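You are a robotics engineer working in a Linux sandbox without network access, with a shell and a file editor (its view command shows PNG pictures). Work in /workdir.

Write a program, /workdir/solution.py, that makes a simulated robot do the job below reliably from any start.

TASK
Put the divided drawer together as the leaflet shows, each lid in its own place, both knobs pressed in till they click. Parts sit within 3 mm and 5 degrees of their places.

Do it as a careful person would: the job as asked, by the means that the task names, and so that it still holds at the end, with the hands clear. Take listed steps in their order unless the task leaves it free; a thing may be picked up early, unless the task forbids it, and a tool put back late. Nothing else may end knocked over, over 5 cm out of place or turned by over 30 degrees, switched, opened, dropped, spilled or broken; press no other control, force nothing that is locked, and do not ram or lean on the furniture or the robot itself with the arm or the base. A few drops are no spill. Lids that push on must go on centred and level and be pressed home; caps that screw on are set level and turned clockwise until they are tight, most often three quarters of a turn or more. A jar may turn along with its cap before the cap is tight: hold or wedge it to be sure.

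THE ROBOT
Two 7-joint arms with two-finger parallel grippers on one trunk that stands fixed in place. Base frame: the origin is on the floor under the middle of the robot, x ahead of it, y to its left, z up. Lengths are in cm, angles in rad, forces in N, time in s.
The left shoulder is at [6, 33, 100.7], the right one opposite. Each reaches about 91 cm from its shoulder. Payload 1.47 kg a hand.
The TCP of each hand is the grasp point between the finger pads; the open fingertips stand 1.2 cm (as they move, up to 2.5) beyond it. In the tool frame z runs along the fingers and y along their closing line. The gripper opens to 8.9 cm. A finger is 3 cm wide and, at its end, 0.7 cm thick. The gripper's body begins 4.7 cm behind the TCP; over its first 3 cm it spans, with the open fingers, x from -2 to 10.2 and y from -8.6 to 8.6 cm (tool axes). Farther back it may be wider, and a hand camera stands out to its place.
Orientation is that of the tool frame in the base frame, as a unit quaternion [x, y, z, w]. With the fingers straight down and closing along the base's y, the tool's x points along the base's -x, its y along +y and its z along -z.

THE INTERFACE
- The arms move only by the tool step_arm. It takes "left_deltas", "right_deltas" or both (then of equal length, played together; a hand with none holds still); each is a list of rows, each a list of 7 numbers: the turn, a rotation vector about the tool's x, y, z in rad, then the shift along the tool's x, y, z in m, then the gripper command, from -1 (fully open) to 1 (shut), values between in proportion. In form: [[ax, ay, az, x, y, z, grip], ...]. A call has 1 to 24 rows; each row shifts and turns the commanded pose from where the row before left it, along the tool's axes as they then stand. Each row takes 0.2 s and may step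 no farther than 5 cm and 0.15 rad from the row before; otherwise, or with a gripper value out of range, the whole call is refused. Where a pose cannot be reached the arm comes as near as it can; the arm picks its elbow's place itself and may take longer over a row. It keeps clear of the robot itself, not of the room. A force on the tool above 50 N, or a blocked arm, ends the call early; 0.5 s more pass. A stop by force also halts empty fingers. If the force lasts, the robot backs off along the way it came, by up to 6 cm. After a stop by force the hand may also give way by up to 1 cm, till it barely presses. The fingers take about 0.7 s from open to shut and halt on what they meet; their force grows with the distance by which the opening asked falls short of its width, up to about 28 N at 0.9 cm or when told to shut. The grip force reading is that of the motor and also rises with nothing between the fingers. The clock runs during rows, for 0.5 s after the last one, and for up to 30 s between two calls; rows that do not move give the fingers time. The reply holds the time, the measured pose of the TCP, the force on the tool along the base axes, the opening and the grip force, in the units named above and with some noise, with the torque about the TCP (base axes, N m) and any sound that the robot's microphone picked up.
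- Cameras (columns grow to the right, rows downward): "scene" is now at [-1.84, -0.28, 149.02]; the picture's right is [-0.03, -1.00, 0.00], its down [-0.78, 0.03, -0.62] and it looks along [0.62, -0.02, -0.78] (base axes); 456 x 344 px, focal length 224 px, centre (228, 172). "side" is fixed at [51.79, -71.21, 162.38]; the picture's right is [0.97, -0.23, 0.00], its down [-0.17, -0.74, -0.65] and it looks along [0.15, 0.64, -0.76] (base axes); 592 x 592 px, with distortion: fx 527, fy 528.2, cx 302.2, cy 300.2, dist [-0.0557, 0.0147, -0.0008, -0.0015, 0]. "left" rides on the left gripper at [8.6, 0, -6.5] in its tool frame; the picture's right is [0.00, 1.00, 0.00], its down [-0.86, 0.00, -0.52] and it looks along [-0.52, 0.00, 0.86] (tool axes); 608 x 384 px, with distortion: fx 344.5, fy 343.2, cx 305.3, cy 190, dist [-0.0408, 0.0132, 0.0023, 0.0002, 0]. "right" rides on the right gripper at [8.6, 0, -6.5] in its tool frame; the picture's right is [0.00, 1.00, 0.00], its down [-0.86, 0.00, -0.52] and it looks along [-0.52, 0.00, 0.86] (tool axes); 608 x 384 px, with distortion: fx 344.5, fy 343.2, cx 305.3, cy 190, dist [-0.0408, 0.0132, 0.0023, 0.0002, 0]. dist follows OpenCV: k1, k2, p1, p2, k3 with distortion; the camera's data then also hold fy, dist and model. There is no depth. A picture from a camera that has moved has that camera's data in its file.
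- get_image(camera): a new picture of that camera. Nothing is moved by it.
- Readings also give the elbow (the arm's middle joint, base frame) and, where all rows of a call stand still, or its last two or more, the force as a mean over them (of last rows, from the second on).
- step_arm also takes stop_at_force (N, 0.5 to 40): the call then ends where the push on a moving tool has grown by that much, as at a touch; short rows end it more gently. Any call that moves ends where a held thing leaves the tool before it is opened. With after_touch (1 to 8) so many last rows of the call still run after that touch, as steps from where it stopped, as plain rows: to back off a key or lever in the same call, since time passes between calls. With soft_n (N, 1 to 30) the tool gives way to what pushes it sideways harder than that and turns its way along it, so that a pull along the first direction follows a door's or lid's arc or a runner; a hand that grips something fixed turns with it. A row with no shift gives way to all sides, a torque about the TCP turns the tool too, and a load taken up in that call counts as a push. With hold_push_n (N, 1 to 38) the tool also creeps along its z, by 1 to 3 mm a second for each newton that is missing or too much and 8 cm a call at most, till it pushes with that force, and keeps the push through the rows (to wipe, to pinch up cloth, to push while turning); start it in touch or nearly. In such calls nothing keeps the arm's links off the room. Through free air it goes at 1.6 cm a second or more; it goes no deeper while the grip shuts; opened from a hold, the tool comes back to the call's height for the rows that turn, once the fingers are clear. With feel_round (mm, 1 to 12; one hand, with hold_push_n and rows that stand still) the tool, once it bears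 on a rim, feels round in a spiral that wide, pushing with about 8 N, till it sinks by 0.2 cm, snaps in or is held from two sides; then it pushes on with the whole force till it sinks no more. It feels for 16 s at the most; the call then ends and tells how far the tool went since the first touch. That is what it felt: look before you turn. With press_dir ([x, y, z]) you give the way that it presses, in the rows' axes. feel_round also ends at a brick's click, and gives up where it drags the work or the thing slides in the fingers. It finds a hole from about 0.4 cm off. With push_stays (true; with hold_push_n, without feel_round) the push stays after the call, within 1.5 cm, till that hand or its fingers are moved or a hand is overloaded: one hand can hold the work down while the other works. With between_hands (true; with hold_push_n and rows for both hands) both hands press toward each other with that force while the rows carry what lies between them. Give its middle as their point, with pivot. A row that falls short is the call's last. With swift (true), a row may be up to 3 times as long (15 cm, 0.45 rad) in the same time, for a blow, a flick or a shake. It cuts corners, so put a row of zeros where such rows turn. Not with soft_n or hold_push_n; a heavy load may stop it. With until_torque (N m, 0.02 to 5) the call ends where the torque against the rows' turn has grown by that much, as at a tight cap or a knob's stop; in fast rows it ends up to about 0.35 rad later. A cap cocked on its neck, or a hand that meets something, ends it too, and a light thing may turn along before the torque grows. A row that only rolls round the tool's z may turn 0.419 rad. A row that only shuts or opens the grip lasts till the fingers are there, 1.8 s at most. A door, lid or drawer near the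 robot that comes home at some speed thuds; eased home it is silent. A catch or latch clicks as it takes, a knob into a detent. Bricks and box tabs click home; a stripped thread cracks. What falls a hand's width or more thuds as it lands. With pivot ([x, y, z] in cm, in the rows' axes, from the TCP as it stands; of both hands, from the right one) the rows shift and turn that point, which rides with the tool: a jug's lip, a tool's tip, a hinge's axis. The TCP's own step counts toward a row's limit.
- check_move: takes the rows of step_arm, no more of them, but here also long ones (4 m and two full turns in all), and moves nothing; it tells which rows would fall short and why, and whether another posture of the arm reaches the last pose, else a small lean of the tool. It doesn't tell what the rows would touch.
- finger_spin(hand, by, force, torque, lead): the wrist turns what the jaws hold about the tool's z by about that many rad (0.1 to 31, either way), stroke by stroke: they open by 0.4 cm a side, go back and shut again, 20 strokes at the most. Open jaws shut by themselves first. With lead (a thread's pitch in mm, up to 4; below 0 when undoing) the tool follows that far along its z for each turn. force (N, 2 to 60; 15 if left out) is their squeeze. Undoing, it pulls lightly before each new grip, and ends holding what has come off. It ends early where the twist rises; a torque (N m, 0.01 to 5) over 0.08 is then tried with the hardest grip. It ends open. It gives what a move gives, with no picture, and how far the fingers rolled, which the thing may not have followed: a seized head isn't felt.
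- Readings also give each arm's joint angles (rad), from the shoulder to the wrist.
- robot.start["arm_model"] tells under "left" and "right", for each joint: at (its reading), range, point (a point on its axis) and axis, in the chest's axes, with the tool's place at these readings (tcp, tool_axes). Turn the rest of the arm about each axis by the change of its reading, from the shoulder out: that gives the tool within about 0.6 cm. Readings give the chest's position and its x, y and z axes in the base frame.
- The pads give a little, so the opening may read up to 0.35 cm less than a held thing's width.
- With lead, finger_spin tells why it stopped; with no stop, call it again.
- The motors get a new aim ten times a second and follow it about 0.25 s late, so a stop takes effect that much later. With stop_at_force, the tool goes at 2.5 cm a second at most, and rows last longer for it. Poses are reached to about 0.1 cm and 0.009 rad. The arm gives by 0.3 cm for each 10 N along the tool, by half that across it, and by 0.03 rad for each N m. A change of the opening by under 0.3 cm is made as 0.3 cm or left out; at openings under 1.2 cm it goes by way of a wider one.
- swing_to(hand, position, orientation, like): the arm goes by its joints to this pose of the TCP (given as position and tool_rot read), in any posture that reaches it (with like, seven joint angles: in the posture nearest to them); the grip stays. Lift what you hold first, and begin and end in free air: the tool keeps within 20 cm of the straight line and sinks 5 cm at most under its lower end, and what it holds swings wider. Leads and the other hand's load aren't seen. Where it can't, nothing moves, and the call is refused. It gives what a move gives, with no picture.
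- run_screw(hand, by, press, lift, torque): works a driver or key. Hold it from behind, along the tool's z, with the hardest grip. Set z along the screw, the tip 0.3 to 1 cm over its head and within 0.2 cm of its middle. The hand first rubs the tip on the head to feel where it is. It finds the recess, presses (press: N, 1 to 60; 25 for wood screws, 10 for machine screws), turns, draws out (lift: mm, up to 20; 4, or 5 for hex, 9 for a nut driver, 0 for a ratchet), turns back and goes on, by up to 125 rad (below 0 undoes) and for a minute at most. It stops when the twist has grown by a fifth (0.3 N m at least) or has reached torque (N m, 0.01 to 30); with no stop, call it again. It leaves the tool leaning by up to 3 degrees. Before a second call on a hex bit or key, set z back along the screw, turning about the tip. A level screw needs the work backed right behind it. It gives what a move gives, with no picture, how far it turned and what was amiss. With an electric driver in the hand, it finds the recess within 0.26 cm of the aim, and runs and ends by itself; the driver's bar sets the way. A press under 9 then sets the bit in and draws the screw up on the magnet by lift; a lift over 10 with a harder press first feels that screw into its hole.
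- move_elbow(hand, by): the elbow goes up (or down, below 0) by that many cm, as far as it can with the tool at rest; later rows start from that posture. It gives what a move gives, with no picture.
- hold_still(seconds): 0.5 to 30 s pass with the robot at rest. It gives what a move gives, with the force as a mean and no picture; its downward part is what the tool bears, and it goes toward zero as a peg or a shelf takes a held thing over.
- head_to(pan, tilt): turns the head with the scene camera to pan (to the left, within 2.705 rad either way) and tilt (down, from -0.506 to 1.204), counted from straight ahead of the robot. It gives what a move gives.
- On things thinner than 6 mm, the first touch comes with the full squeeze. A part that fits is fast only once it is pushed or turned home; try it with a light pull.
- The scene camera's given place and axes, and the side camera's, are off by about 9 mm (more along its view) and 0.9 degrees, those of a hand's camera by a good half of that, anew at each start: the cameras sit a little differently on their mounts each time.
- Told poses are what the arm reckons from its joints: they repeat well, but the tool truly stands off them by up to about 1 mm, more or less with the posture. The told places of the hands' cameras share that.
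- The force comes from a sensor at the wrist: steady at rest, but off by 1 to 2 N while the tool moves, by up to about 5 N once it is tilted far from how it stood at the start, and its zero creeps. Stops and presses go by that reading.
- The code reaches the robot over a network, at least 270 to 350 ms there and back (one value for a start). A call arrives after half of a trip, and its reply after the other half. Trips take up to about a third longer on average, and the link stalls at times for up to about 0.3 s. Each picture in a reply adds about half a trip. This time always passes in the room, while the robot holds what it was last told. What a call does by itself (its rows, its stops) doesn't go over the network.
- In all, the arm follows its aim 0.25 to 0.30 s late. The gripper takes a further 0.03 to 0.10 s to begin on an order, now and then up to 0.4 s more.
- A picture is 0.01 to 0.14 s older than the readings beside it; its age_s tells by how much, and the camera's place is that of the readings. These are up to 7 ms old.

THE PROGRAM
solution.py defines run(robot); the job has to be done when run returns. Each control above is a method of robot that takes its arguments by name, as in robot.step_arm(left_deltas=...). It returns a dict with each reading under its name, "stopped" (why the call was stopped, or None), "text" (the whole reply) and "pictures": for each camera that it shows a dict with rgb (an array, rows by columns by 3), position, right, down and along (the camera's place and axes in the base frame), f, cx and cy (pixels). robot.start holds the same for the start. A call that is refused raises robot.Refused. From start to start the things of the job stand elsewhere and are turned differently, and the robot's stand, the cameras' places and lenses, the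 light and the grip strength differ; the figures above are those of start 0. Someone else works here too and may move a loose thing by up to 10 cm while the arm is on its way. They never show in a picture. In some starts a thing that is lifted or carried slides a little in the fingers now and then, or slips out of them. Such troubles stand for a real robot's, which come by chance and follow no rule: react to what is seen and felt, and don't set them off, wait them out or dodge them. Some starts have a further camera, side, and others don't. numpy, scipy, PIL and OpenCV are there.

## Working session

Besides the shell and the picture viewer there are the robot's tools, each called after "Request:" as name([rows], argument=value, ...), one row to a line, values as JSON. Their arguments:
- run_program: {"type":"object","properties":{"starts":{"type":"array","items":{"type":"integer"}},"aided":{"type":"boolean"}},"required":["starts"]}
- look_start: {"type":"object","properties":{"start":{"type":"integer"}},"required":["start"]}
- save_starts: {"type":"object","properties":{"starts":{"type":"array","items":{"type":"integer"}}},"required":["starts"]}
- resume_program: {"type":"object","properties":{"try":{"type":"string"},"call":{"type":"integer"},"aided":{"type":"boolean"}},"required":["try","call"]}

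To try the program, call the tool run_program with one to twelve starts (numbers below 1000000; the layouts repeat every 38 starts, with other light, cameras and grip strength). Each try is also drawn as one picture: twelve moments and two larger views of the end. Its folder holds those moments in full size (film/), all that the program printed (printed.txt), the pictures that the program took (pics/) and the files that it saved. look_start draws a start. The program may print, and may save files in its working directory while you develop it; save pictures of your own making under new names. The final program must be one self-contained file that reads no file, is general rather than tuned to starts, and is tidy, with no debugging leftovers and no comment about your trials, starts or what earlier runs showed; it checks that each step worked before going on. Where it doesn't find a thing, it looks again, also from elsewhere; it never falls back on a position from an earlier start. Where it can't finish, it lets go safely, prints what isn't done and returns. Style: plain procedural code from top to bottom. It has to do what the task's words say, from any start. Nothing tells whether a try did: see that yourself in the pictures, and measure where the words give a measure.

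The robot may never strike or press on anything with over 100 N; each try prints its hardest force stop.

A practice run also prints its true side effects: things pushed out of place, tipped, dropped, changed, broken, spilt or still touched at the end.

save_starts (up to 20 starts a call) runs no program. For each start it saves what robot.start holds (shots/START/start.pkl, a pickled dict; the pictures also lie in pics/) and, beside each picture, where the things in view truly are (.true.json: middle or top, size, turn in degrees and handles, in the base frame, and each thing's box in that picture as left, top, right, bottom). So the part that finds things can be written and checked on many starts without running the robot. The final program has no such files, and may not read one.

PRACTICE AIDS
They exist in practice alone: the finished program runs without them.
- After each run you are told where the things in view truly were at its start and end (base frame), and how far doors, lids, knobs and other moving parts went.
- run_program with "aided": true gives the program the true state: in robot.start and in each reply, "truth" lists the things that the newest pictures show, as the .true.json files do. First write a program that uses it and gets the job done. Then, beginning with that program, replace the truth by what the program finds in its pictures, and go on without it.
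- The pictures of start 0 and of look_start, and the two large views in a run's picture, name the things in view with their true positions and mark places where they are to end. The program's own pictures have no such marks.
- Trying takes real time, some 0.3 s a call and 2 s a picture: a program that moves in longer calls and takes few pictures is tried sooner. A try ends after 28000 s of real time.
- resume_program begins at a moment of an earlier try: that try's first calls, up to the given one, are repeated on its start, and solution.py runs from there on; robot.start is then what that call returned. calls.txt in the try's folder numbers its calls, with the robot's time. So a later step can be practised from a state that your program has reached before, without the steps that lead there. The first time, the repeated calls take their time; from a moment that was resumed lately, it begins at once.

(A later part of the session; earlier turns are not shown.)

Request:
run_program(starts=[418,419,421,423,426,434,437,448,450,451,452,454])

```text
start 418: the program ran to its end; ended at 1675 s after 811 calls; force stops 0; side effects: none; picture: runs/037_start418/film.png
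truly, at the start (base frame, cm): drawer bottom middle [73.4, 10.9, 74.5], turned 27.0 degrees; left drawer side middle [72.7, 28.5, 78.1], turned -90.0 degrees; right drawer side middle [75.7, -16.5, 78.1], turned -90.0 degrees; drawer back middle [72.0, 42.0, 77.6], turned 0.0 degrees; oak drawer front middle [72.0, 47.0, 78.1], turned 0.0 degrees; long divider middle [72.0, 37.5, 76.6], turned 0.0 degrees; long divider middle [72.0, 33.0, 76.6], turned 0.0 degrees; short divider middle [75.0, -21.0, 76.6], turned 0.0 degrees; short divider middle [75.0, -25.5, 76.6], turned 0.0 degrees; short divider middle [75.0, -30.0, 76.6], turned 0.0 degrees; short divider middle [75.0, -34.5, 76.6], turned 0.0 degrees; walnut lid middle [58.2, -42.0, 75.3], turned 77.0 degrees; maple lid middle [61.2, -33.3, 75.3], turned 172.0 degrees; cherry lid middle [88.2, -10.6, 75.3], turned 14.0 degrees; walnut knob middle [58.1, -7.9, 76.9], turned -90.0 degrees; walnut knob middle [58.1, -13.1, 76.9], turned -90.0 degrees
truly, at the end (base frame, cm): drawer bottom middle [74.7, 10.4, 74.5], turned 92.0 degrees; left drawer side middle [74.6, 23.6, 77.5], turned -89.0 degrees; right drawer side middle [75.3, -2.9, 77.5], turned -89.0 degrees; drawer back middle [82.3, 10.5, 78.0], turned -88.0 degrees; oak drawer front middle [65.7, 10.1, 77.5], turned -88.0 degrees; long divider middle [76.9, 10.4, 77.0], turned -88.0 degrees; long divider middle [71.7, 10.3, 77.0], turned -88.0 degrees; short divider middle [74.1, 18.1, 77.0], turned 1.0 degrees; short divider middle [74.2, 12.9, 77.0], turned 1.0 degrees; short divider middle [74.3, 7.7, 77.0], turned 1.0 degrees; short divider middle [74.5, 2.5, 77.0], turned 1.0 degrees; walnut lid middle [74.1, 15.5, 79.6], turned 92.0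 degrees; maple lid middle [74.3, 10.4, 79.6], turned -179.0 degrees; cherry lid middle [74.4, 5.2, 79.6], turned 2.0 degrees; walnut knob middle [64.2, 4.9, 77.8], turned -88.0 degrees; walnut knob middle [63.9, 15.3, 77.8], turned -88.0 degrees
The drawer is put together.

start 419: the program ran to its end; ended at 1534 s after 761 calls; force stops 0; side effects: none; picture: runs/037_start419/film.png
truly, at the start (base frame, cm): drawer bottom middle [55.5, 7.3, 74.5], turned -68.0 degrees; left drawer side middle [57.7, 28.5, 78.1], turned -90.0 degrees; right drawer side middle [60.7, -16.5, 78.1], turned -90.0 degrees; drawer back middle [57.0, 42.0, 77.6], turned 0.0 degrees; oak drawer front middle [57.0, 47.0, 78.1], turned 0.0 degrees; long divider middle [57.0, 37.5, 76.6], turned 0.0 degrees; long divider middle [57.0, 33.0, 76.6], turned 0.0 degrees; short divider middle [60.0, -21.0, 76.6], turned 0.0 degrees; short divider middle [60.0, -25.5, 76.6], turned 0.0 degrees; short divider middle [60.0, -30.0, 76.6], turned 0.0 degrees; short divider middle [60.0, -34.5, 76.6], turned 0.0 degrees; walnut lid middle [74.0, -42.7, 75.3], turned -168.0 degrees; maple lid middle [44.4, -36.1, 75.3], turned -10.0 degrees; cherry lid middle [53.2, -41.2, 75.3], turned 24.0 degrees; walnut knob middle [43.1, -7.9, 76.9], turned -90.0 degrees; walnut knob middle [43.1, -13.1, 76.9], turned -90.0 degrees
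truly, at the end (base frame, cm): drawer bottom middle [59.1, 10.1, 74.5], turned -93.0 degrees; left drawer side middle [59.9, 23.3, 77.5], turned -92.0 degrees; right drawer side middle [58.7, -3.1, 77.5], turned -92.0 degrees; drawer back middle [66.7, 9.8, 78.0], turned -93.0 degrees; oak drawer front middle [50.1, 10.5, 77.5], turned -93.0 degrees; long divider middle [61.3, 10.0, 77.0], turned -93.0 degrees; long divider middle [56.1, 10.2, 77.0], turned -93.0 degrees; short divider middle [59.0, 17.9, 77.0], turned -2.0 degrees; short divider middle [58.8, 12.7, 77.0], turned -3.0 degrees; short divider middle [58.5, 7.5, 77.0], turned -2.0 degrees; short divider middle [58.3, 2.3, 77.0], turned -3.0 degrees; walnut lid middle [58.9, 15.4, 79.6], turned -92.0 degrees; maple lid middle [58.6, 10.2, 79.6], turned 87.0 degrees; cherry lid middle [58.4, 4.9, 79.6], turned -2.0 degrees; walnut knob middle [48.2, 5.4, 77.8], turned -93.0 degrees; walnut knob middle [48.7, 15.8, 77.8], turned -93.0 degrees
The drawer is put together.

start 421: the program ran to its end; ended at 1588 s after 783 calls; force stops 0; side effects: none; picture: runs/037_start421/film.png
truly, at the start (base frame, cm): drawer bottom middle [73.5, 14.7, 74.5], turned -92.0 degrees; left drawer side middle [67.7, 38.5, 78.1], turned -90.0 degrees; right drawer side middle [70.7, -6.5, 78.1], turned -90.0 degrees; drawer back middle [67.0, 52.0, 77.6], turned 0.0 degrees; oak drawer front middle [67.0, 57.0, 78.1], turned 0.0 degrees; long divider middle [67.0, 47.5, 76.6], turned 0.0 degrees; long divider middle [67.0, 43.0, 76.6], turned 0.0 degrees; short divider middle [70.0, -11.0, 76.6], turned 0.0 degrees; short divider middle [70.0, -15.5, 76.6], turned 0.0 degrees; short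 divider middle [70.0, -20.0, 76.6], turned 0.0 degrees; short divider middle [70.0, -24.5, 76.6], turned 0.0 degrees; walnut lid middle [57.9, -33.7, 75.3], turned -39.0 degrees; maple lid middle [71.9, -32.5, 75.3], turned 29.0 degrees; cherry lid middle [55.8, 20.5, 75.3], turned -113.0 degrees; walnut knob middle [53.1, 2.1, 76.9], turned -90.0 degrees; walnut knob middle [53.1, -3.1, 76.9], turned -90.0 degrees
truly, at the end (base frame, cm): drawer bottom middle [69.8, 20.3, 74.5], turned -90.0 degrees; left drawer side middle [70.1, 33.6, 77.5], turned -90.0 degrees; right drawer side middle [69.9, 7.1, 77.5], turned -90.0 degrees; drawer back middle [77.4, 20.3, 78.0], turned -90.0 degrees; oak drawer front middle [60.8, 20.4, 77.5], turned -90.0 degrees; long divider middle [71.9, 20.4, 77.0], turned -90.0 degrees; long divider middle [66.7, 20.3, 77.0], turned -90.0 degrees; short divider middle [69.4, 28.2, 77.0], turned 0.0 degrees; short divider middle [69.4, 23.0, 77.0], turned 0.0 degrees; short divider middle [69.3, 17.8, 77.0], turned 0.0 degrees; short divider middle [69.3, 12.6, 77.0], turned 0.0 degrees; walnut lid middle [69.4, 25.6, 79.6], turned 0.0 degrees; maple lid middle [69.3, 20.4, 79.6], turned 90.0 degrees; cherry lid middle [69.3, 15.2, 79.6], turned -90.0 degrees; walnut knob middle [59.2, 25.6, 77.8], turned -90.0 degrees; walnut knob middle [59.1, 15.2, 77.8], turned -90.0 degrees
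The drawer is put together.

start 423: the program ran to its end; ended at 1742 s after 839 calls; force stops 0; side effects: none; picture: runs/037_start423/film.png
truly, at the start (base frame, cm): drawer bottom middle [71.1, 12.6, 74.5], turned 141.0 degrees; left drawer side middle [72.7, 33.5, 78.1], turned -90.0 degrees; right drawer side middle [75.7, -11.5, 78.1], turned -90.0 degrees; drawer back middle [72.0, 47.0, 77.6], turned 0.0 degrees; oak drawer front middle [72.0, 52.0, 78.1], turned 0.0 degrees; long divider middle [72.0, 42.5, 76.6], turned 0.0 degrees; long divider middle [72.0, 38.0, 76.6], turned 0.0 degrees; short divider middle [75.0, -16.0, 76.6], turned 0.0 degrees; short divider middle [75.0, -20.5, 76.6], turned 0.0 degrees; short divider middle [75.0, -25.0, 76.6], turned 0.0 degrees; short divider middle [75.0, -29.5, 76.6], turned 0.0 degrees; walnut lid middle [57.3, -24.6, 75.3], turned -66.0 degrees; maple lid middle [58.6, -36.1, 75.3], turned 59.0 degrees; cherry lid middle [59.5, -15.1, 75.3], turned 149.0 degrees; walnut knob middle [58.1, -2.9, 76.9], turned -90.0 degrees; walnut knob middle [58.1, -8.1, 76.9], turned -90.0 degrees
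truly, at the end (base frame, cm): drawer bottom middle [74.1, 15.3, 74.5], turned 91.0 degrees; left drawer side middle [74.2, 28.6, 77.5], turned -89.0 degrees; right drawer side middle [74.6, 2.1, 77.5], turned -89.0 degrees; drawer back middle [81.8, 15.4, 78.0], turned -89.0 degrees; oak drawer front middle [65.1, 15.2, 77.5], turned -89.0 degrees; long divider middle [76.3, 15.3, 77.0], turned -89.0 degrees; long divider middle [71.1, 15.3, 77.0], turned -89.0 degrees; short divider middle [73.6, 23.1, 77.0], turned -179.0 degrees; short divider middle [73.7, 17.9, 77.0], turned 1.0 degrees; short divider middle [73.7, 12.7, 77.0], turned 1.0 degrees; short divider middle [73.8, 7.5, 77.0], turned 1.0 degrees; walnut lid middle [73.6, 20.5, 79.6], turned 1.0 degrees; maple lid middle [73.7, 15.3, 79.6], turned 91.0 degrees; cherry lid middle [73.8, 10.1, 79.6], turned -179.0 degrees; walnut knob middle [63.5, 10.0, 77.8], turned -89.0 degrees; walnut knob middle [63.4, 20.4, 77.8], turned -89.0 degrees
The drawer is put together.

start 426: the program ran to its end; ended at 1863 s after 857 calls; force stops 0; side effects: none; picture: runs/037_start426/film.png
truly, at the start (base frame, cm): drawer bottom middle [65.0, 8.0, 74.5], turned -179.0 degrees; left drawer side middle [67.7, 18.5, 78.1], turned -90.0 degrees; right drawer side middle [70.7, -26.5, 78.1], turned -90.0 degrees; drawer back middle [67.0, 32.0, 77.6], turned 0.0 degrees; oak drawer front middle [67.0, 37.0, 78.1], turned 0.0 degrees; long divider middle [67.0, 27.5, 76.6], turned 0.0 degrees; long divider middle [67.0, 23.0, 76.6], turned 0.0 degrees; short divider middle [70.0, -31.0, 76.6], turned 0.0 degrees; short divider middle [70.0, -35.5, 76.6], turned 0.0 degrees; short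 divider middle [70.0, -40.0, 76.6], turned 0.0 degrees; short divider middle [70.0, -44.5, 76.6], turned 0.0 degrees; walnut lid middle [63.8, -6.1, 75.3], turned 38.0 degrees; maple lid middle [64.5, -54.8, 75.3], turned 81.0 degrees; cherry lid middle [55.2, -43.1, 75.3], turned 115.0 degrees; walnut knob middle [53.1, -17.9, 76.9], turned -90.0 degrees; walnut knob middle [53.1, -23.1, 76.9], turned -90.0 degrees
truly, at the end (base frame, cm): drawer bottom middle [69.2, 0.5, 74.5], turned 91.0 degrees; left drawer side middle [69.3, 13.7, 77.5], turned -89.0 degrees; right drawer side middle [69.6, -12.8, 77.5], turned -90.0 degrees; drawer back middle [76.9, 0.6, 78.0], turned -89.0 degrees; oak drawer front middle [60.2, 0.4, 77.5], turned -89.0 degrees; long divider middle [71.4, 0.5, 77.0], turned -89.0 degrees; long divider middle [66.2, 0.5, 77.0], turned -89.0 degrees; short divider middle [68.7, 8.3, 77.0], turned 1.0 degrees; short divider middle [68.8, 3.1, 77.0], turned 1.0 degrees; short divider middle [68.8, -2.1, 77.0], turned 1.0 degrees; short divider middle [68.9, -7.3, 77.0], turned 1.0 degrees; walnut lid middle [68.7, 5.7, 79.6], turned 1.0 degrees; maple lid middle [68.8, 0.5, 79.6], turned 91.0 degrees; cherry lid middle [68.9, -4.7, 79.6], turned 91.0 degrees; walnut knob middle [58.6, -4.8, 77.8], turned -89.0 degrees; walnut knob middle [58.5, 5.6, 77.8], turned -89.0 degrees
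The drawer is put together.

start 434: the program ran to its end; ended at 1696 s after 828 calls; force stops 0; side effects: none; picture: runs/037_start434/film.png
truly, at the start (base frame, cm): drawer bottom middle [74.9, 14.1, 74.5], turned -103.0 degrees; left drawer side middle [72.7, 38.5, 78.1], turned -90.0 degrees; right drawer side middle [75.7, -6.5, 78.1], turned -90.0 degrees; drawer back middle [72.0, 52.0, 77.6], turned 0.0 degrees; oak drawer front middle [72.0, 57.0, 78.1], turned 0.0 degrees; long divider middle [72.0, 47.5, 76.6], turned 0.0 degrees; long divider middle [72.0, 43.0, 76.6], turned 0.0 degrees; short divider middle [75.0, -11.0, 76.6], turned 0.0 degrees; short divider middle [75.0, -15.5, 76.6], turned 0.0 degrees; short divider middle [75.0, -20.0, 76.6], turned 0.0 degrees; short divider middle [75.0, -24.5, 76.6], turned 0.0 degrees; walnut lid middle [64.7, -33.4, 75.3], turned 112.0 degrees; maple lid middle [78.6, -37.5, 75.3], turned 55.0 degrees; cherry lid middle [59.3, 28.0, 75.3], turned -178.0 degrees; walnut knob middle [58.1, 2.1, 76.9], turned -90.0 degrees; walnut knob middle [58.1, -3.1, 76.9], turned -90.0 degrees
truly, at the end (base frame, cm): drawer bottom middle [74.5, 20.1, 74.5], turned -87.0 degrees; left drawer side middle [74.0, 33.4, 77.5], turned -87.0 degrees; right drawer side middle [75.5, 6.9, 77.5], turned -87.0 degrees; drawer back middle [82.1, 20.6, 78.0], turned -87.0 degrees; oak drawer front middle [65.5, 19.6, 77.5], turned -87.0 degrees; long divider middle [76.7, 20.3, 77.0], turned -87.0 degrees; long divider middle [71.5, 20.0, 77.0], turned -87.0 degrees; short divider middle [73.6, 27.9, 77.0], turned 3.0 degrees; short divider middle [73.9, 22.7, 77.0], turned -177.0 degrees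; short divider middle [74.2, 17.5, 77.0], turned 3.0 degrees; short divider middle [74.5, 12.3, 77.0], turned 3.0 degrees; walnut lid middle [73.7, 25.3, 79.6], turned -177.0 degrees; maple lid middle [74.1, 20.1, 79.6], turned 93.0 degrees; cherry lid middle [74.4, 15.0, 79.6], turned -177.0 degrees; walnut knob middle [63.6, 24.7, 77.8], turned -87.0 degrees; walnut knob middle [64.2, 14.3, 77.8], turned -87.0 degrees
The drawer is put together.

start 437: the program ran to its end; ended at 1143 s after 408 calls; force stops 0; side effects: none; picture: runs/037_start437/film.png
truly, at the start (base frame, cm): drawer bottom middle [75.2, 1.8, 74.5], turned -172.0 degrees; left drawer side middle [72.7, 23.5, 78.1], turned -90.0 degrees; right drawer side middle [75.7, -21.5, 78.1], turned -90.0 degrees; drawer back middle [72.0, 37.0, 77.6], turned 0.0 degrees; oak drawer front middle [72.0, 42.0, 78.1], turned 0.0 degrees; long divider middle [72.0, 32.5, 76.6], turned 0.0 degrees; long divider middle [72.0, 28.0, 76.6], turned 0.0 degrees; short divider middle [75.0, -26.0, 76.6], turned 0.0 degrees; short divider middle [75.0, -30.5, 76.6], turned 0.0 degrees; short divider middle [75.0, -35.0, 76.6], turned 0.0 degrees; short divider middle [75.0, -39.5, 76.6], turned 0.0 degrees; walnut lid middle [69.8, -12.8, 75.3], turned -107.0 degrees; maple lid middle [58.5, -27.1, 75.3], turned -8.0 degrees; cherry lid middle [71.4, -51.4, 75.3], turned -112.0 degrees; walnut knob middle [58.1, -12.9, 76.9], turned -90.0 degrees; walnut knob middle [58.1, -18.1, 76.9], turned -90.0 degrees
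truly, at the end (base frame, cm): drawer bottom middle [64.0, 5.1, 74.5], turned 88.0 degrees; left drawer side middle [64.6, 18.3, 77.5], turned -92.0 degrees; right drawer side middle [63.4, -8.3, 77.5], turned -92.0 degrees; drawer back middle [71.1, 38.8, 77.8], turned 0.0 degrees; oak drawer front middle [72.0, 42.2, 78.2], turned 0.0 degrees; long divider middle [72.0, 32.5, 76.6], turned 0.0 degrees; long divider middle [72.0, 28.0, 76.6], turned 0.0 degrees; short divider middle [75.0, -26.0, 76.6], turned 0.0 degrees; short divider middle [75.0, -30.5, 76.6], turned 0.0 degrees; short divider middle [75.0, -35.0, 76.6], turned 0.0 degrees; short divider middle [75.0, -39.5, 76.6], turned 0.0 degrees; walnut lid middle [62.3, -34.9, 75.3], turned -91.0 degrees; maple lid middle [58.5, -27.1, 75.3], turned -8.0 degrees; cherry lid middle [71.4, -51.4, 75.3], turned -112.0 degrees; walnut knob middle [58.1, -12.9, 76.9], turned -90.0 degrees; walnut knob middle [58.1, -18.1, 76.9], turned -90.0 degrees
Not finished: the back is not where it was. Not in place: long divider 1, long divider 2, back, front, short divider 1, short divider 2, short divider 3, short divider 4, left knob, right knob, walnut lid, maple lid, cherry lid.

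start 448: the program ran to its end; ended at 1775 s after 854 calls; force stops 0; side effects: none; picture: runs/037_start448/film.png
truly, at the start (base frame, cm): drawer bottom middle [60.6, 2.1, 74.5], turned -174.0 degrees; left drawer side middle [67.7, 18.5, 78.1], turned -90.0 degrees; right drawer side middle [70.7, -26.5, 78.1], turned -90.0 degrees; drawer back middle [67.0, 32.0, 77.6], turned 0.0 degrees; oak drawer front middle [67.0, 37.0, 78.1], turned 0.0 degrees; long divider middle [67.0, 27.5, 76.6], turned 0.0 degrees; long divider middle [67.0, 23.0, 76.6], turned 0.0 degrees; short divider middle [70.0, -31.0, 76.6], turned 0.0 degrees; short divider middle [70.0, -35.5, 76.6], turned 0.0 degrees; short divider middle [70.0, -40.0, 76.6], turned 0.0 degrees; short divider middle [70.0, -44.5, 76.6], turned 0.0 degrees; walnut lid middle [56.7, -34.8, 75.3], turned -61.0 degrees; maple lid middle [65.3, -18.1, 75.3], turned 164.0 degrees; cherry lid middle [75.1, -19.3, 75.3], turned 21.0 degrees; walnut knob middle [53.1, -17.9, 76.9], turned -90.0 degrees; walnut knob middle [53.1, -23.1, 76.9], turned -90.0 degrees
truly, at the end (base frame, cm): drawer bottom middle [69.0, 1.0, 74.5], turned 90.0 degrees; left drawer side middle [69.3, 14.2, 77.5], turned -90.0 degrees; right drawer side middle [69.3, -12.3, 77.5], turned -90.0 degrees; drawer back middle [76.7, 1.0, 78.0], turned -90.0 degrees; oak drawer front middle [60.0, 1.0, 77.5], turned -90.0 degrees; long divider middle [71.2, 1.0, 77.0], turned -90.0 degrees; long divider middle [66.0, 1.0, 77.0], turned -90.0 degrees; short divider middle [68.6, 8.8, 77.0], turned 0.0 degrees; short divider middle [68.6, 3.6, 77.0], turned 0.0 degrees; short divider middle [68.6, -1.6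, 77.0], turned 0.0 degrees; short divider middle [68.6, -6.8, 77.0], turned 0.0 degrees; walnut lid middle [68.6, 6.1, 79.6], turned -90.0 degrees; maple lid middle [68.6, 1.0, 79.6], turned 180.0 degrees; cherry lid middle [68.6, -4.2, 79.6], turned 0.0 degrees; walnut knob middle [58.4, -4.2, 77.8], turned -90.0 degrees; walnut knob middle [58.4, 6.2, 77.8], turned -90.0 degrees
The drawer is put together.

start 450: the program ran to its end; ended at 1555 s after 744 calls; force stops 0; side effects: none; picture: runs/037_start450/film.png
truly, at the start (base frame, cm): drawer bottom middle [68.2, 5.3, 74.5], turned 79.0 degrees; left drawer side middle [72.7, 23.5, 78.1], turned -90.0 degrees; right drawer side middle [75.7, -21.5, 78.1], turned -90.0 degrees; drawer back middle [72.0, 37.0, 77.6], turned 0.0 degrees; oak drawer front middle [72.0, 42.0, 78.1], turned 0.0 degrees; long divider middle [72.0, 32.5, 76.6], turned 0.0 degrees; long divider middle [72.0, 28.0, 76.6], turned 0.0 degrees; short divider middle [75.0, -26.0, 76.6], turned 0.0 degrees; short divider middle [75.0, -30.5, 76.6], turned 0.0 degrees; short divider middle [75.0, -35.0, 76.6], turned 0.0 degrees; short divider middle [75.0, -39.5, 76.6], turned 0.0 degrees; walnut lid middle [63.0, -47.7, 75.3], turned -83.0 degrees; maple lid middle [72.3, -14.3, 75.3], turned -21.0 degrees; cherry lid middle [59.0, -25.8, 75.3], turned 40.0 degrees; walnut knob middle [58.1, -12.9, 76.9], turned -90.0 degrees; walnut knob middle [58.1, -18.1, 76.9], turned -90.0 degrees
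truly, at the end (base frame, cm): drawer bottom middle [74.4, 5.2, 74.5], turned 89.0 degrees; left drawer side middle [74.8, 18.4, 77.5], turned -91.0 degrees; right drawer side middle [74.5, -8.1, 77.5], turned -91.0 degrees; drawer back middle [82.0, 5.0, 78.0], turned -91.0 degrees; oak drawer front middle [65.4, 5.3, 77.5], turned -91.0 degrees; long divider middle [76.6, 5.1, 77.0], turned -91.0 degrees; long divider middle [71.4, 5.2, 77.0], turned -91.0 degrees; short divider middle [74.1, 13.0, 77.0], turned -1.0 degrees; short divider middle [74.0, 7.8, 77.0], turned -1.0 degrees; short divider middle [73.9, 2.6, 77.0], turned -1.0 degrees; short divider middle [73.9, -2.6, 77.0], turned -1.0 degrees; walnut lid middle [74.0, 10.3, 79.6], turned -91.0 degrees; maple lid middle [74.0, 5.2, 79.6], turned -1.0 degrees; cherry lid middle [73.9, 0.0, 79.6], turned 0.0 degrees; walnut knob middle [63.7, 0.1, 77.8], turned -91.0 degrees; walnut knob middle [63.8, 10.5, 77.8], turned -91.0 degrees
The drawer is put together.

start 451: the program ran to its end; ended at 2101 s after 973 calls; force stops 0; side effects: none; picture: runs/037_start451/film.png
truly, at the start (base frame, cm): drawer bottom middle [74.4, 10.1, 74.5], turned 171.0 degrees; left drawer side middle [67.7, 38.5, 78.1], turned -90.0 degrees; right drawer side middle [70.7, -6.5, 78.1], turned -90.0 degrees; drawer back middle [67.0, 52.0, 77.6], turned 0.0 degrees; oak drawer front middle [67.0, 57.0, 78.1], turned 0.0 degrees; long divider middle [67.0, 47.5, 76.6], turned 0.0 degrees; long divider middle [67.0, 43.0, 76.6], turned 0.0 degrees; short divider middle [70.0, -11.0, 76.6], turned 0.0 degrees; short divider middle [70.0, -15.5, 76.6], turned 0.0 degrees; short divider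 middle [70.0, -20.0, 76.6], turned 0.0 degrees; short divider middle [70.0, -24.5, 76.6], turned 0.0 degrees; walnut lid middle [54.1, -18.4, 75.3], turned 134.0 degrees; maple lid middle [65.0, -37.1, 75.3], turned 13.0 degrees; cherry lid middle [54.7, 15.3, 75.3], turned 135.0 degrees; walnut knob middle [53.1, 2.1, 76.9], turned -90.0 degrees; walnut knob middle [53.1, -3.1, 76.9], turned -90.0 degrees
truly, at the end (base frame, cm): drawer bottom middle [69.5, 20.5, 74.5], turned 89.0 degrees; left drawer side middle [69.9, 33.8, 77.5], turned -91.0 degrees; right drawer side middle [69.6, 7.3, 77.5], turned -91.0 degrees; drawer back middle [77.1, 20.5, 78.0], turned -91.0 degrees; oak drawer front middle [60.5, 20.7, 77.5], turned -91.0 degrees; long divider middle [71.7, 20.6, 77.0], turned -91.0 degrees; long divider middle [66.5, 20.6, 77.0], turned -91.0 degrees; short divider middle [69.2, 28.4, 77.0], turned -1.0 degrees; short divider middle [69.1, 23.2, 77.0], turned 0.0 degrees; short divider middle [69.1, 18.0, 77.0], turned 0.0 degrees; short divider middle [69.0, 12.8, 77.0], turned 0.0 degrees; walnut lid middle [69.1, 25.8, 79.6], turned 89.0 degrees; maple lid middle [69.1, 20.6, 79.6], turned 89.0 degrees; cherry lid middle [69.0, 15.4, 79.6], turned 180.0 degrees; walnut knob middle [58.9, 25.9, 77.8], turned -91.0 degrees; walnut knob middle [58.8, 15.5, 77.8], turned -91.0 degrees
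The drawer is put together.

start 452: the program ran to its end; ended at 1505 s after 747 calls; force stops 0; side effects: none; picture: runs/037_start452/film.png
truly, at the start (base frame, cm): drawer bottom middle [60.6, 15.8, 74.5], turned -46.0 degrees; left drawer side middle [67.7, 38.5, 78.1], turned -90.0 degrees; right drawer side middle [70.7, -6.5, 78.1], turned -90.0 degrees; drawer back middle [67.0, 52.0, 77.6], turned 0.0 degrees; oak drawer front middle [67.0, 57.0, 78.1], turned 0.0 degrees; long divider middle [67.0, 47.5, 76.6], turned 0.0 degrees; long divider middle [67.0, 43.0, 76.6], turned 0.0 degrees; short divider middle [70.0, -11.0, 76.6], turned 0.0 degrees; short divider middle [70.0, -15.5, 76.6], turned 0.0 degrees; short divider middle [70.0, -20.0, 76.6], turned 0.0 degrees; short divider middle [70.0, -24.5, 76.6], turned 0.0 degrees; walnut lid middle [68.5, -36.5, 75.3], turned 89.0 degrees; maple lid middle [55.8, -24.7, 75.3], turned -96.0 degrees; cherry lid middle [53.3, -11.2, 75.3], turned -115.0 degrees; walnut knob middle [53.1, 2.1, 76.9], turned -90.0 degrees; walnut knob middle [53.1, -3.1, 76.9], turned -90.0 degrees
truly, at the end (base frame, cm): drawer bottom middle [69.4, 20.1, 74.5], turned -92.0 degrees; left drawer side middle [70.1, 33.3, 77.5], turned -92.0 degrees; right drawer side middle [69.2, 6.8, 77.5], turned -92.0 degrees; drawer back middle [77.0, 19.8, 78.0], turned -92.0 degrees; oak drawer front middle [60.4, 20.4, 77.5], turned -92.0 degrees; long divider middle [71.6, 20.0, 77.0], turned -92.0 degrees; long divider middle [66.4, 20.2, 77.0], turned -92.0 degrees; short divider middle [69.2, 27.9, 77.0], turned -2.0 degrees; short divider middle [69.1, 22.7, 77.0], turned -2.0 degrees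; short divider middle [68.9, 17.5, 77.0], turned -2.0 degrees; short divider middle [68.7, 12.3, 77.0], turned -2.0 degrees; walnut lid middle [69.1, 25.3, 79.6], turned 178.0 degrees; maple lid middle [69.0, 20.1, 79.6], turned -2.0 degrees; cherry lid middle [68.8, 14.9, 79.6], turned -92.0 degrees; walnut knob middle [58.9, 25.7, 77.8], turned -92.0 degrees; walnut knob middle [58.6, 15.3, 77.8], turned -92.0 degrees
The drawer is put together.

start 454: the program ran to its end; ended at 1800 s after 868 calls; force stops 0; side effects: none; picture: runs/037_start454/film.png
truly, at the start (base frame, cm): drawer bottom middle [69.3, 8.1, 74.5], turned -58.0 degrees; left drawer side middle [72.7, 33.5, 78.1], turned -90.0 degrees; right drawer side middle [75.7, -11.5, 78.1], turned -90.0 degrees; drawer back middle [72.0, 47.0, 77.6], turned 0.0 degrees; oak drawer front middle [72.0, 52.0, 78.1], turned 0.0 degrees; long divider middle [72.0, 42.5, 76.6], turned 0.0 degrees; long divider middle [72.0, 38.0, 76.6], turned 0.0 degrees; short divider middle [75.0, -16.0, 76.6], turned 0.0 degrees; short divider middle [75.0, -20.5, 76.6], turned 0.0 degrees; short divider middle [75.0, -25.0, 76.6], turned 0.0 degrees; short divider middle [75.0, -29.5, 76.6], turned 0.0 degrees; walnut lid middle [59.6, -20.2, 75.3], turned -133.0 degrees; maple lid middle [84.2, -38.5, 75.3], turned 133.0 degrees; cherry lid middle [60.2, -32.3, 75.3], turned -169.0 degrees; walnut knob middle [58.1, -2.9, 76.9], turned -90.0 degrees; walnut knob middle [58.1, -8.1, 76.9], turned -90.0 degrees
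truly, at the end (base frame, cm): drawer bottom middle [74.2, 14.8, 74.5], turned -90.0 degrees; left drawer side middle [74.5, 28.1, 77.5], turned -90.0 degrees; right drawer side middle [74.4, 1.6, 77.5], turned -91.0 degrees; drawer back middle [81.9, 14.8, 78.0], turned -90.0 degrees; oak drawer front middle [65.2, 14.9, 77.5], turned -90.0 degrees; long divider middle [76.4, 14.8, 77.0], turned -90.0 degrees; long divider middle [71.2, 14.8, 77.0], turned -90.0 degrees; short divider middle [73.8, 22.6, 77.0], turned 179.0 degrees; short divider middle [73.8, 17.4, 77.0], turned -1.0 degrees; short divider middle [73.8, 12.2, 77.0], turned -1.0 degrees; short divider middle [73.7, 7.0, 77.0], turned -1.0 degrees; walnut lid middle [73.8, 20.0, 79.6], turned -90.0 degrees; maple lid middle [73.8, 14.9, 79.6], turned 180.0 degrees; cherry lid middle [73.8, 9.7, 79.6], turned 180.0 degrees; walnut knob middle [63.5, 9.7, 77.8], turned -90.0 degrees; walnut knob middle [63.6, 20.1, 77.8], turned -90.0 degrees
The drawer is put together.
```

```bash
cd /workdir; grep -n -A200 "CHECKPOINT s1" runs/037_start437/log.txt | cut -c1-220 | head -90; for d in runs/037_*; do echo == $d; grep -E "DROPP|FOUND|SETBACK|STAND|DRAW|HAND|PUT DOWN|SLID|SHOVED" $d/log.txt | cut -c1-160 | head -14; done
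```

```text
125:[233] CHECKPOINT s1 cpu 67.822 robot time 634.8
126-[233] PUT back left 2.493 [   0.217   -0.       5.16    -0.    -165.      -0.   ] [ 7.5  0.   1.   0.   0.  90. ]
127-[238] take back left [-0.011  0.001  0.009  0.169 -0.021 -0.075] 0.953 0.932 316
128-[243] gripped 1.08 28.0 [-0.02 -0.2   0.41]
129-[244]   first 0.946 [-0.008  0.05  -0.007  0.003  0.012  0.035]
130-[246] STOP step_arm stopped in row 4 (left hand): the held thing left the tool; the commanded pose is now the measured one
131-[246] SETBACK the left arm was stopped: stopped in row 4 (left hand): the held thing left the tool; the commanded pose is now the measured one
132-[257]   fallen? 0.649 0.893 997 -0.416 [ 71.797  36.492  75.861   0.055  75.573 163.269]
133-[257]   fallen? 0.648 0.892 1000 -0.415 [ 71.797  36.492  75.861   0.043  75.578 163.265]
134-[257]   fallen? 0.648 0.893 997 -0.415 [ 71.797  36.491  75.862   0.065  75.6   163.263]
135-[257]   fallen? 0.648 0.893 996 -0.415 [ 71.797  36.492  75.861   0.049  75.584 163.263]
136-[257]   fallen? 0.483 0.555 976 -0.435 [ 71.152  36.489  75.86   -0.681  75.61  162.875]
137-[257]   fallen? 0.309 0.631 661 -0.431 [ 71.794  37.736  77.074   0.221  79.016 161.558]
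138-[257]   fallen? 0.115 0.162 722 -0.335 [ 71.869  36.502  74.528   0.493  -7.068 176.386]
139-[257]   fallen? 0.104 0.171 738 -0.324 [ 71.755  36.438  74.742   2.18   -6.181 176.489]
140-[257]   fallen? 0.155 0.211 1163 4.015 [ 71.89   36.19   85.18    3.319  -1.16  178.55 ]
141-[264]   fallen? 0.655 0.888 869 -0.423 [ 71.79   36.504  75.908   0.163  75.69  163.294]
142-[264]   fallen? 0.655 0.885 870 -0.424 [ 71.79   36.503  75.907   0.157  75.718 163.28 ]
143-[264]   fallen? 0.475 0.705 899 -0.435 [ 66.609  36.511  75.915  -0.348  75.626 163.095]
144-[264]   fallen? 0.655 0.89 871 -0.423 [ 71.789  36.501  75.913   0.193  75.785 163.265]
145-[264]   fallen? 0.475 0.708 896 -0.435 [ 66.609  36.511  75.91   -0.333  75.657 163.087]
146-[264]   fallen? 0.476 0.703 899 -0.435 [ 66.606  36.512  75.916  -0.301  75.617 163.117]
147-[264]   fallen? 0.136 0.169 658 -0.346 [ 72.286  36.601  74.363  -2.077  -9.114 176.032]
148-[264]   fallen? 0.195 0.253 850 3.838 [ 72.094  36.141  84.699  -1.699   4.852 179.464]
149-[264] SETBACK the back was not found
150-[274]   fallen? 0.666 0.906 995 -0.412 [ 71.788  36.493  75.849  -0.016  75.567 163.276]
151-[274]   fallen? 0.663 0.904 994 -0.412 [ 71.788  36.493  75.848  -0.017  75.576 163.27 ]
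152-[274]   fallen? 0.666 0.902 994 -0.412 [ 71.788  36.492  75.85   -0.008  75.591 163.268]
153-[274]   fallen? 0.492 0.75 516 -0.429 [ 71.258  41.077  79.686   0.193 163.244 -75.829]
154-[274]   fallen? 0.119 0.157 667 -0.345 [ 71.927  36.644  74.422  -0.572  -8.98  176.396]
155-[274]   fallen? 0.113 0.165 746 -0.347 [ 71.764  36.46   74.723   2.165  -6.241 176.503]
156-[274]   fallen? 0.133 0.145 1147 3.672 [ 71.885  36.374  85.022   1.099  -2.638 177.985]
157-[281]   fallen? 0.631 0.894 871 -0.404 [ 71.789  36.485  75.922   0.121  75.679 163.283]
158-[281]   fallen? 0.631 0.893 871 -0.405 [ 71.789  36.484  75.922   0.111  75.699 163.27 ]
159-[281]   fallen? 0.475 0.698 900 -0.417 [ 66.606  36.493  75.924  -0.295  75.593 163.123]
160-[281]   fallen? 0.631 0.894 871 -0.404 [ 71.789  36.486  75.924   0.099  75.659 163.288]
161-[281]   fallen? 0.373 0.545 851 -0.43 [  71.665   36.449   76.749   -7.066  -80.831 -158.115]
162-[281]   fallen? 0.631 0.887 869 -0.406 [ 71.789  36.483  75.928   0.051  75.751 163.225]
163-[281]   fallen? 0.145 0.172 582 -0.341 [ 72.34   36.669  74.264  -2.818 -10.794 175.982]
164-[281]   fallen? 0.141 0.174 666 -0.347 [ 72.305  36.544  74.361  -2.317  -8.669 176.008]
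165-[281]   fallen? 0.197 0.273 873 3.864 [ 72.148  36.059  84.776  -2.252   5.529 179.241]
166-[281] SETBACK the back was not found
167-[291]   fallen? 0.653 0.89 997 -0.425 [ 71.794  36.504  75.852   0.103  75.596 163.291]
168-[291]   fallen? 0.653 0.889 996 -0.425 [ 71.793  36.503  75.852   0.101  75.611 163.284]
169-[291]   fallen? 0.653 0.888 994 -0.425 [ 71.794  36.503  75.854   0.1    75.609 163.284]
170-[291]   fallen? 0.653 0.891 996 -0.424 [ 71.794  36.504  75.851   0.111  75.6   163.293]
171-[291]   fallen? 0.496 0.546 968 -0.434 [ 71.145  36.498  75.853  -0.661  75.669 162.867]
172-[291]   fallen? 0.114 0.162 697 -0.347 [ 71.85   36.565  74.532   0.708  -7.72  176.445]
173-[291]   fallen? 0.124 0.17 741 -0.339 [ 71.769  36.477  74.656   2.01   -6.288 176.513]
174-[291]   fallen? 0.158 0.199 1302 3.963 [ 71.966  36.253  85.126   3.408  -1.623 178.602]
175-[298]   fallen? 0.641 0.886 869 -0.421 [ 71.783  36.499  75.918   0.057  75.683 163.25 ]
176-[298]   fallen? 0.641 0.887 869 -0.42 [ 71.783  36.497  75.917   0.049  75.715 163.236]
177-[298]   fallen? 0.641 0.888 869 -0.421 [ 71.783  36.498  75.917   0.051  75.709 163.238]
178-[298]   fallen? 0.641 0.891 869 -0.42 [ 71.783  36.497  75.92    0.087  75.735 163.242]
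179-[298]   fallen? 0.488 0.718 900 -0.432 [ 66.597  36.506  75.912  -0.245  75.674 163.11 ]
180-[298]   fallen? 0.489 0.718 900 -0.431 [ 66.597  36.506  75.914  -0.233  75.68  163.113]
181-[298]   fallen? 0.128 0.158 590 -0.341 [ 72.287  36.593  74.345  -2.336  -9.296 175.937]
182-[298]   fallen? 0.125 0.148 635 -0.328 [ 72.267  36.564  74.39   -2.294  -8.698 176.015]
183-[298]   fallen? 0.199 0.267 876 3.898 [ 72.064  36.113  84.731  -1.472   5.199 179.496]
184-[298] SETBACK the back was not found
185-[309]   fallen? 0.656 0.884 997 -0.414 [ 71.789  36.501  75.879   0.05   75.49  163.34 ]
186-[309]   fallen? 0.656 0.887 997 -0.415 [ 71.789  36.5    75.879   0.043  75.504 163.33 ]
187-[309]   fallen? 0.651 0.887 996 -0.414 [ 71.789  36.501  75.878   0.068  75.496 163.343]
188-[309]   fallen? 0.655 0.874 532 -0.415 [  71.804   41.074   79.777   -0.058 -163.35    75.488]
189-[309]   fallen? 0.116 0.149 686 -0.348 [ 71.974  36.614  74.327  -1.738  -8.036 176.266]
190-[309]   fallen? 0.109 0.167 741 -0.349 [ 71.848  36.539  74.659   1.059  -7.425 176.486]
191-[309]   fallen? 0.152 0.184 1288 3.994 [ 71.851  36.216  85.192   2.974  -1.098 178.574]
192-[316]   fallen? 0.654 0.898 869 -0.416 [ 71.786  36.493  75.882   0.093  75.713 163.249]
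193-[316]   fallen? 0.654 0.898 869 -0.417 [ 71.786  36.493  75.882   0.101  75.745 163.238]
194-[316]   fallen? 0.374 0.442 577 1.545 [51.825 32.09  76.879 14.019 16.74  89.213]
195-[316]   fallen? 0.536 0.457 722 1.884 [51.13  36.588 74.279 23.646 24.041 87.628]
196-[316]   fallen? 0.654 0.901 870 -0.416 [ 71.786  36.491  75.886   0.118  75.776 163.23 ]
197-[316]   fallen? 0.654 0.898 870 -0.417 [ 71.786  36.492  75.886   0.134  75.776 163.235]
198-[316]   fallen? 0.164 0.156 639 -0.331 [ 72.287  36.572  74.313  -2.458  -9.223 175.98 ]
199-[316]   fallen? 0.208 0.245 862 3.336 [ 72.118  36.391  84.706  -2.485   0.555 179.102]
200-[316] SETBACK the back was not found
201-[327]   fallen? 0.642 0.889 994 -0.419 [ 71.786  36.501  75.853   0.028  75.542 163.295]
202-[327]   fallen? 0.642 0.889 994 -0.42 [ 71.785  36.5    75.853   0.029  75.559 163.286]
203-[327]   fallen? 0.642 0.891 994 -0.419 [ 71.786  36.5    75.854   0.037  75.563 163.289]
204-[327]   fallen? 0.505 0.549 975 -0.434 [ 71.14   36.494  75.857  -0.74   75.663 162.844]
205-[327]   fallen? 0.119 0.161 738 -0.336 [ 71.783  36.512  74.633   1.46   -6.867 176.556]
206-[327]   fallen? 0.125 0.159 741 -0.304 [ 71.737  36.423  74.701   2.504  -5.523 176.471]
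207-[327]   fallen? 0.144 0.212 1158 4.012 [ 71.919  36.207  85.154   3.485  -1.41  178.702]
208-[333]   fallen? 0.645 0.898 872 -0.418 [ 71.79   36.497  75.921   0.019  75.718 163.236]
209-[333]   fallen? 0.648 0.899 871 -0.418 [ 71.79   36.496  75.919   0.023  75.747 163.225]
210-[333]   fallen? 0.643 0.898 871 -0.417 [ 71.79   36.495  75.921   0.057  75.772 163.23 ]
211-[333]   fallen? 0.641 0.897 871 -0.418 [ 71.791  36.496  75.921  -0.018  75.736 163.213]
212-[333]   fallen? 0.48 0.711 900 -0.431 [ 66.606  36.503  75.908  -0.365  75.71  163.053]
213-[333]   fallen? 0.479 0.71 900 -0.425 [ 66.6    36.504  75.915  -0.182  75.681 163.158]
214-[333]   fallen? 0.158 0.168 584 -0.343 [ 72.283  36.725  74.212  -3.39  -11.808 175.997]
== runs/037_start418
[204] SLID back [-0.004  0.029 -0.403 -0.007  0.022  0.035]
[352] SLID long divider 2 [-0.008 -0.004 -0.318  0.005 -0.112  0.037]
== runs/037_start419
[526] SLID short divider 4 [-0.027  0.006 -0.291 -0.     0.007  0.135]
== runs/037_start421
[158] SLID back [ 0.04  -0.013 -1.308 -0.004 -0.019 -0.02 ]
[209] SLID front [ 0.013  0.009 -0.46  -0.004  0.017  0.085]
[343] SETBACK the short divider 1 is not where it was
[358] FOUND short divider 1 [ 70.057 -11.145  74.788  -0.058  -0.24    0.048] from [ 70.002 -11.052  74.681  -0.051  -0.055  -0.066]
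[643] SLID walnut lid [-0.009  0.059 -0.537  0.258  1.088 -0.165]
== runs/037_start423
[168] SLID right side [-0.003 -0.003 -0.58  -0.003 -0.003  0.023]
[248] SLID front [ 0.014  0.013 -0.456 -0.006 -0.034 -0.014]
[456] SETBACK the short divider 2 is not where it was
[471] FOUND short divider 2 [ 75.02  -20.555  74.742   0.061   0.001   0.138] from [ 75.062 -20.509  74.614   0.011   0.001   0.104]
[552] SLID short divider 3 [-0.001 -0.009 -0.473  0.001  0.082  0.035]
== runs/037_start426
== runs/037_start434
[513] SETBACK the short divider 3 is not where it was
[528] FOUND short divider 3 [ 75.063 -19.965  74.688   0.31   -0.252   0.198] from [ 75.099 -20.009  74.614   0.09   -0.076   0.184]
== runs/037_start437
[246] SETBACK the left arm was stopped: stopped in row 4 (left hand): the held thing left the tool; the commanded pose is now the measured one
[264] SETBACK the back was not found
[281] SETBACK the back was not found
[298] SETBACK the back was not found
[316] SETBACK the back was not found
[333] SETBACK the back was not found
[350] FOUND back [ 71.796  36.528  75.923  -0.091  72.641 164.592] from [ 71.938  36.321  84.811  -0.334   0.46  176.146]
[350] DRAW OUT back left [-5.     0.005  0.   ]
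[371] FOUND back [  71.104   36.476   75.836   -0.307  -75.721 -163.244] from [ 66.796  36.533  75.923  -0.091  72.641 164.592]
[371] DRAW OUT back left [-5.     0.003  0.   ]
[386] FOUND back [  65.758   36.489   75.81    -0.276  -75.742 -163.198] from [  66.104   36.479   75.836   -0.307  -75.721 -163.244]
[386] STAND UP back left 1.1 [ 11.9    -0.      5.489   0.    180.      0.   ]
[390] SETBACK the back is not where it was
[400] FOUND back [  65.759   36.49    75.864   -0.3    -75.644 -163.262] from [  65.752   36.69    75.531   -3.21   -75.069 -160.394]
== runs/037_start448
== runs/037_start450
[513] SLID short divider 4 [-0.025  0.002 -0.286 -0.    -0.196  0.031]
== runs/037_start451
[448] SETBACK the short divider 2 is not where it was
[462] FOUND short divider 2 [ 69.994 -15.507  74.735   0.334   0.006   0.165] from [ 70.024 -15.503  74.661   0.044  -0.018   0.08 ]
[478] SLID short divider 2 [ 0.047 -0.014 -0.471  0.     0.067  0.036]
[704] SETBACK the walnut lid does not go into its cell
[708] PUT DOWN walnut lid left [55.476 41.481 74.     0.     0.     0.   ]
[738] SETBACK the walnut lid does not go into its cell
[742] PUT DOWN walnut lid left [55.476 41.481 74.     0.     0.     0.   ]
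[772] SETBACK the walnut lid does not go into its cell
[776] PUT DOWN walnut lid left [55.476 41.481 74.     0.     0.     0.   ]
[806] SETBACK the walnut lid does not go into its cell
[810] PUT DOWN walnut lid left [55.476 41.481 74.     0.     0.     0.   ]
== runs/037_start452
[153] SLID back [ 0.027  0.008 -0.505 -0.001 -0.139 -0.102]
[200] SLID front [ 0.028 -0.001 -0.684  0.007  0.137 -0.049]
[254] SLID long divider 1 [-0.003  0.002 -0.412  0.001 -0.271  0.007]
[260] SLID long divider 1 [ 0.024  0.    -0.467 -0.003 -0.212 -0.002]
== runs/037_start454
[107] SETBACK the left arm was stopped: stopped in row 4 (left hand): the held thing left the tool; the commanded pose is now the measured one
[118] FOUND left side [ 73.693  32.26   75.773  90.389  -6.775 -18.024] from [70.771 33.861 84.761  0.229 -0.191  0.344]
[118] STAND UP left side left 7.0 [-2.42   1.447  3.5   90.     0.     0.   ]
[129] HAND OVER left [57.178  2.054 92.525 44.737  5.89  14.219] [-2.427  1.485  3.5   90.    -0.001 -0.001] [  3.625   0.      6.989 180.      0.      0.   ] 2
[143] PUT DOWN left side right [ 53.074 -11.584  74.      0.      0.     90.   ]
[155] FOUND left side [ 53.219 -11.533  74.146  -0.343  -0.202  90.034] from [ 53.12  -11.593  74.     -0.      0.     89.838]
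[225] SLID back [-0.012  0.019 -0.555  0.003  0.111 -0.071]
[372] SLID long divider 2 [-0.009 -0.012 -0.221  0.004  0.127 -0.007]
[486] SETBACK the short divider 2 is not where it was
[500] FOUND short divider 2 [ 75.037 -20.604  74.741  -0.165   0.012   0.001] from [ 75.055 -20.59   74.62    0.028  -0.052   0.033]
```

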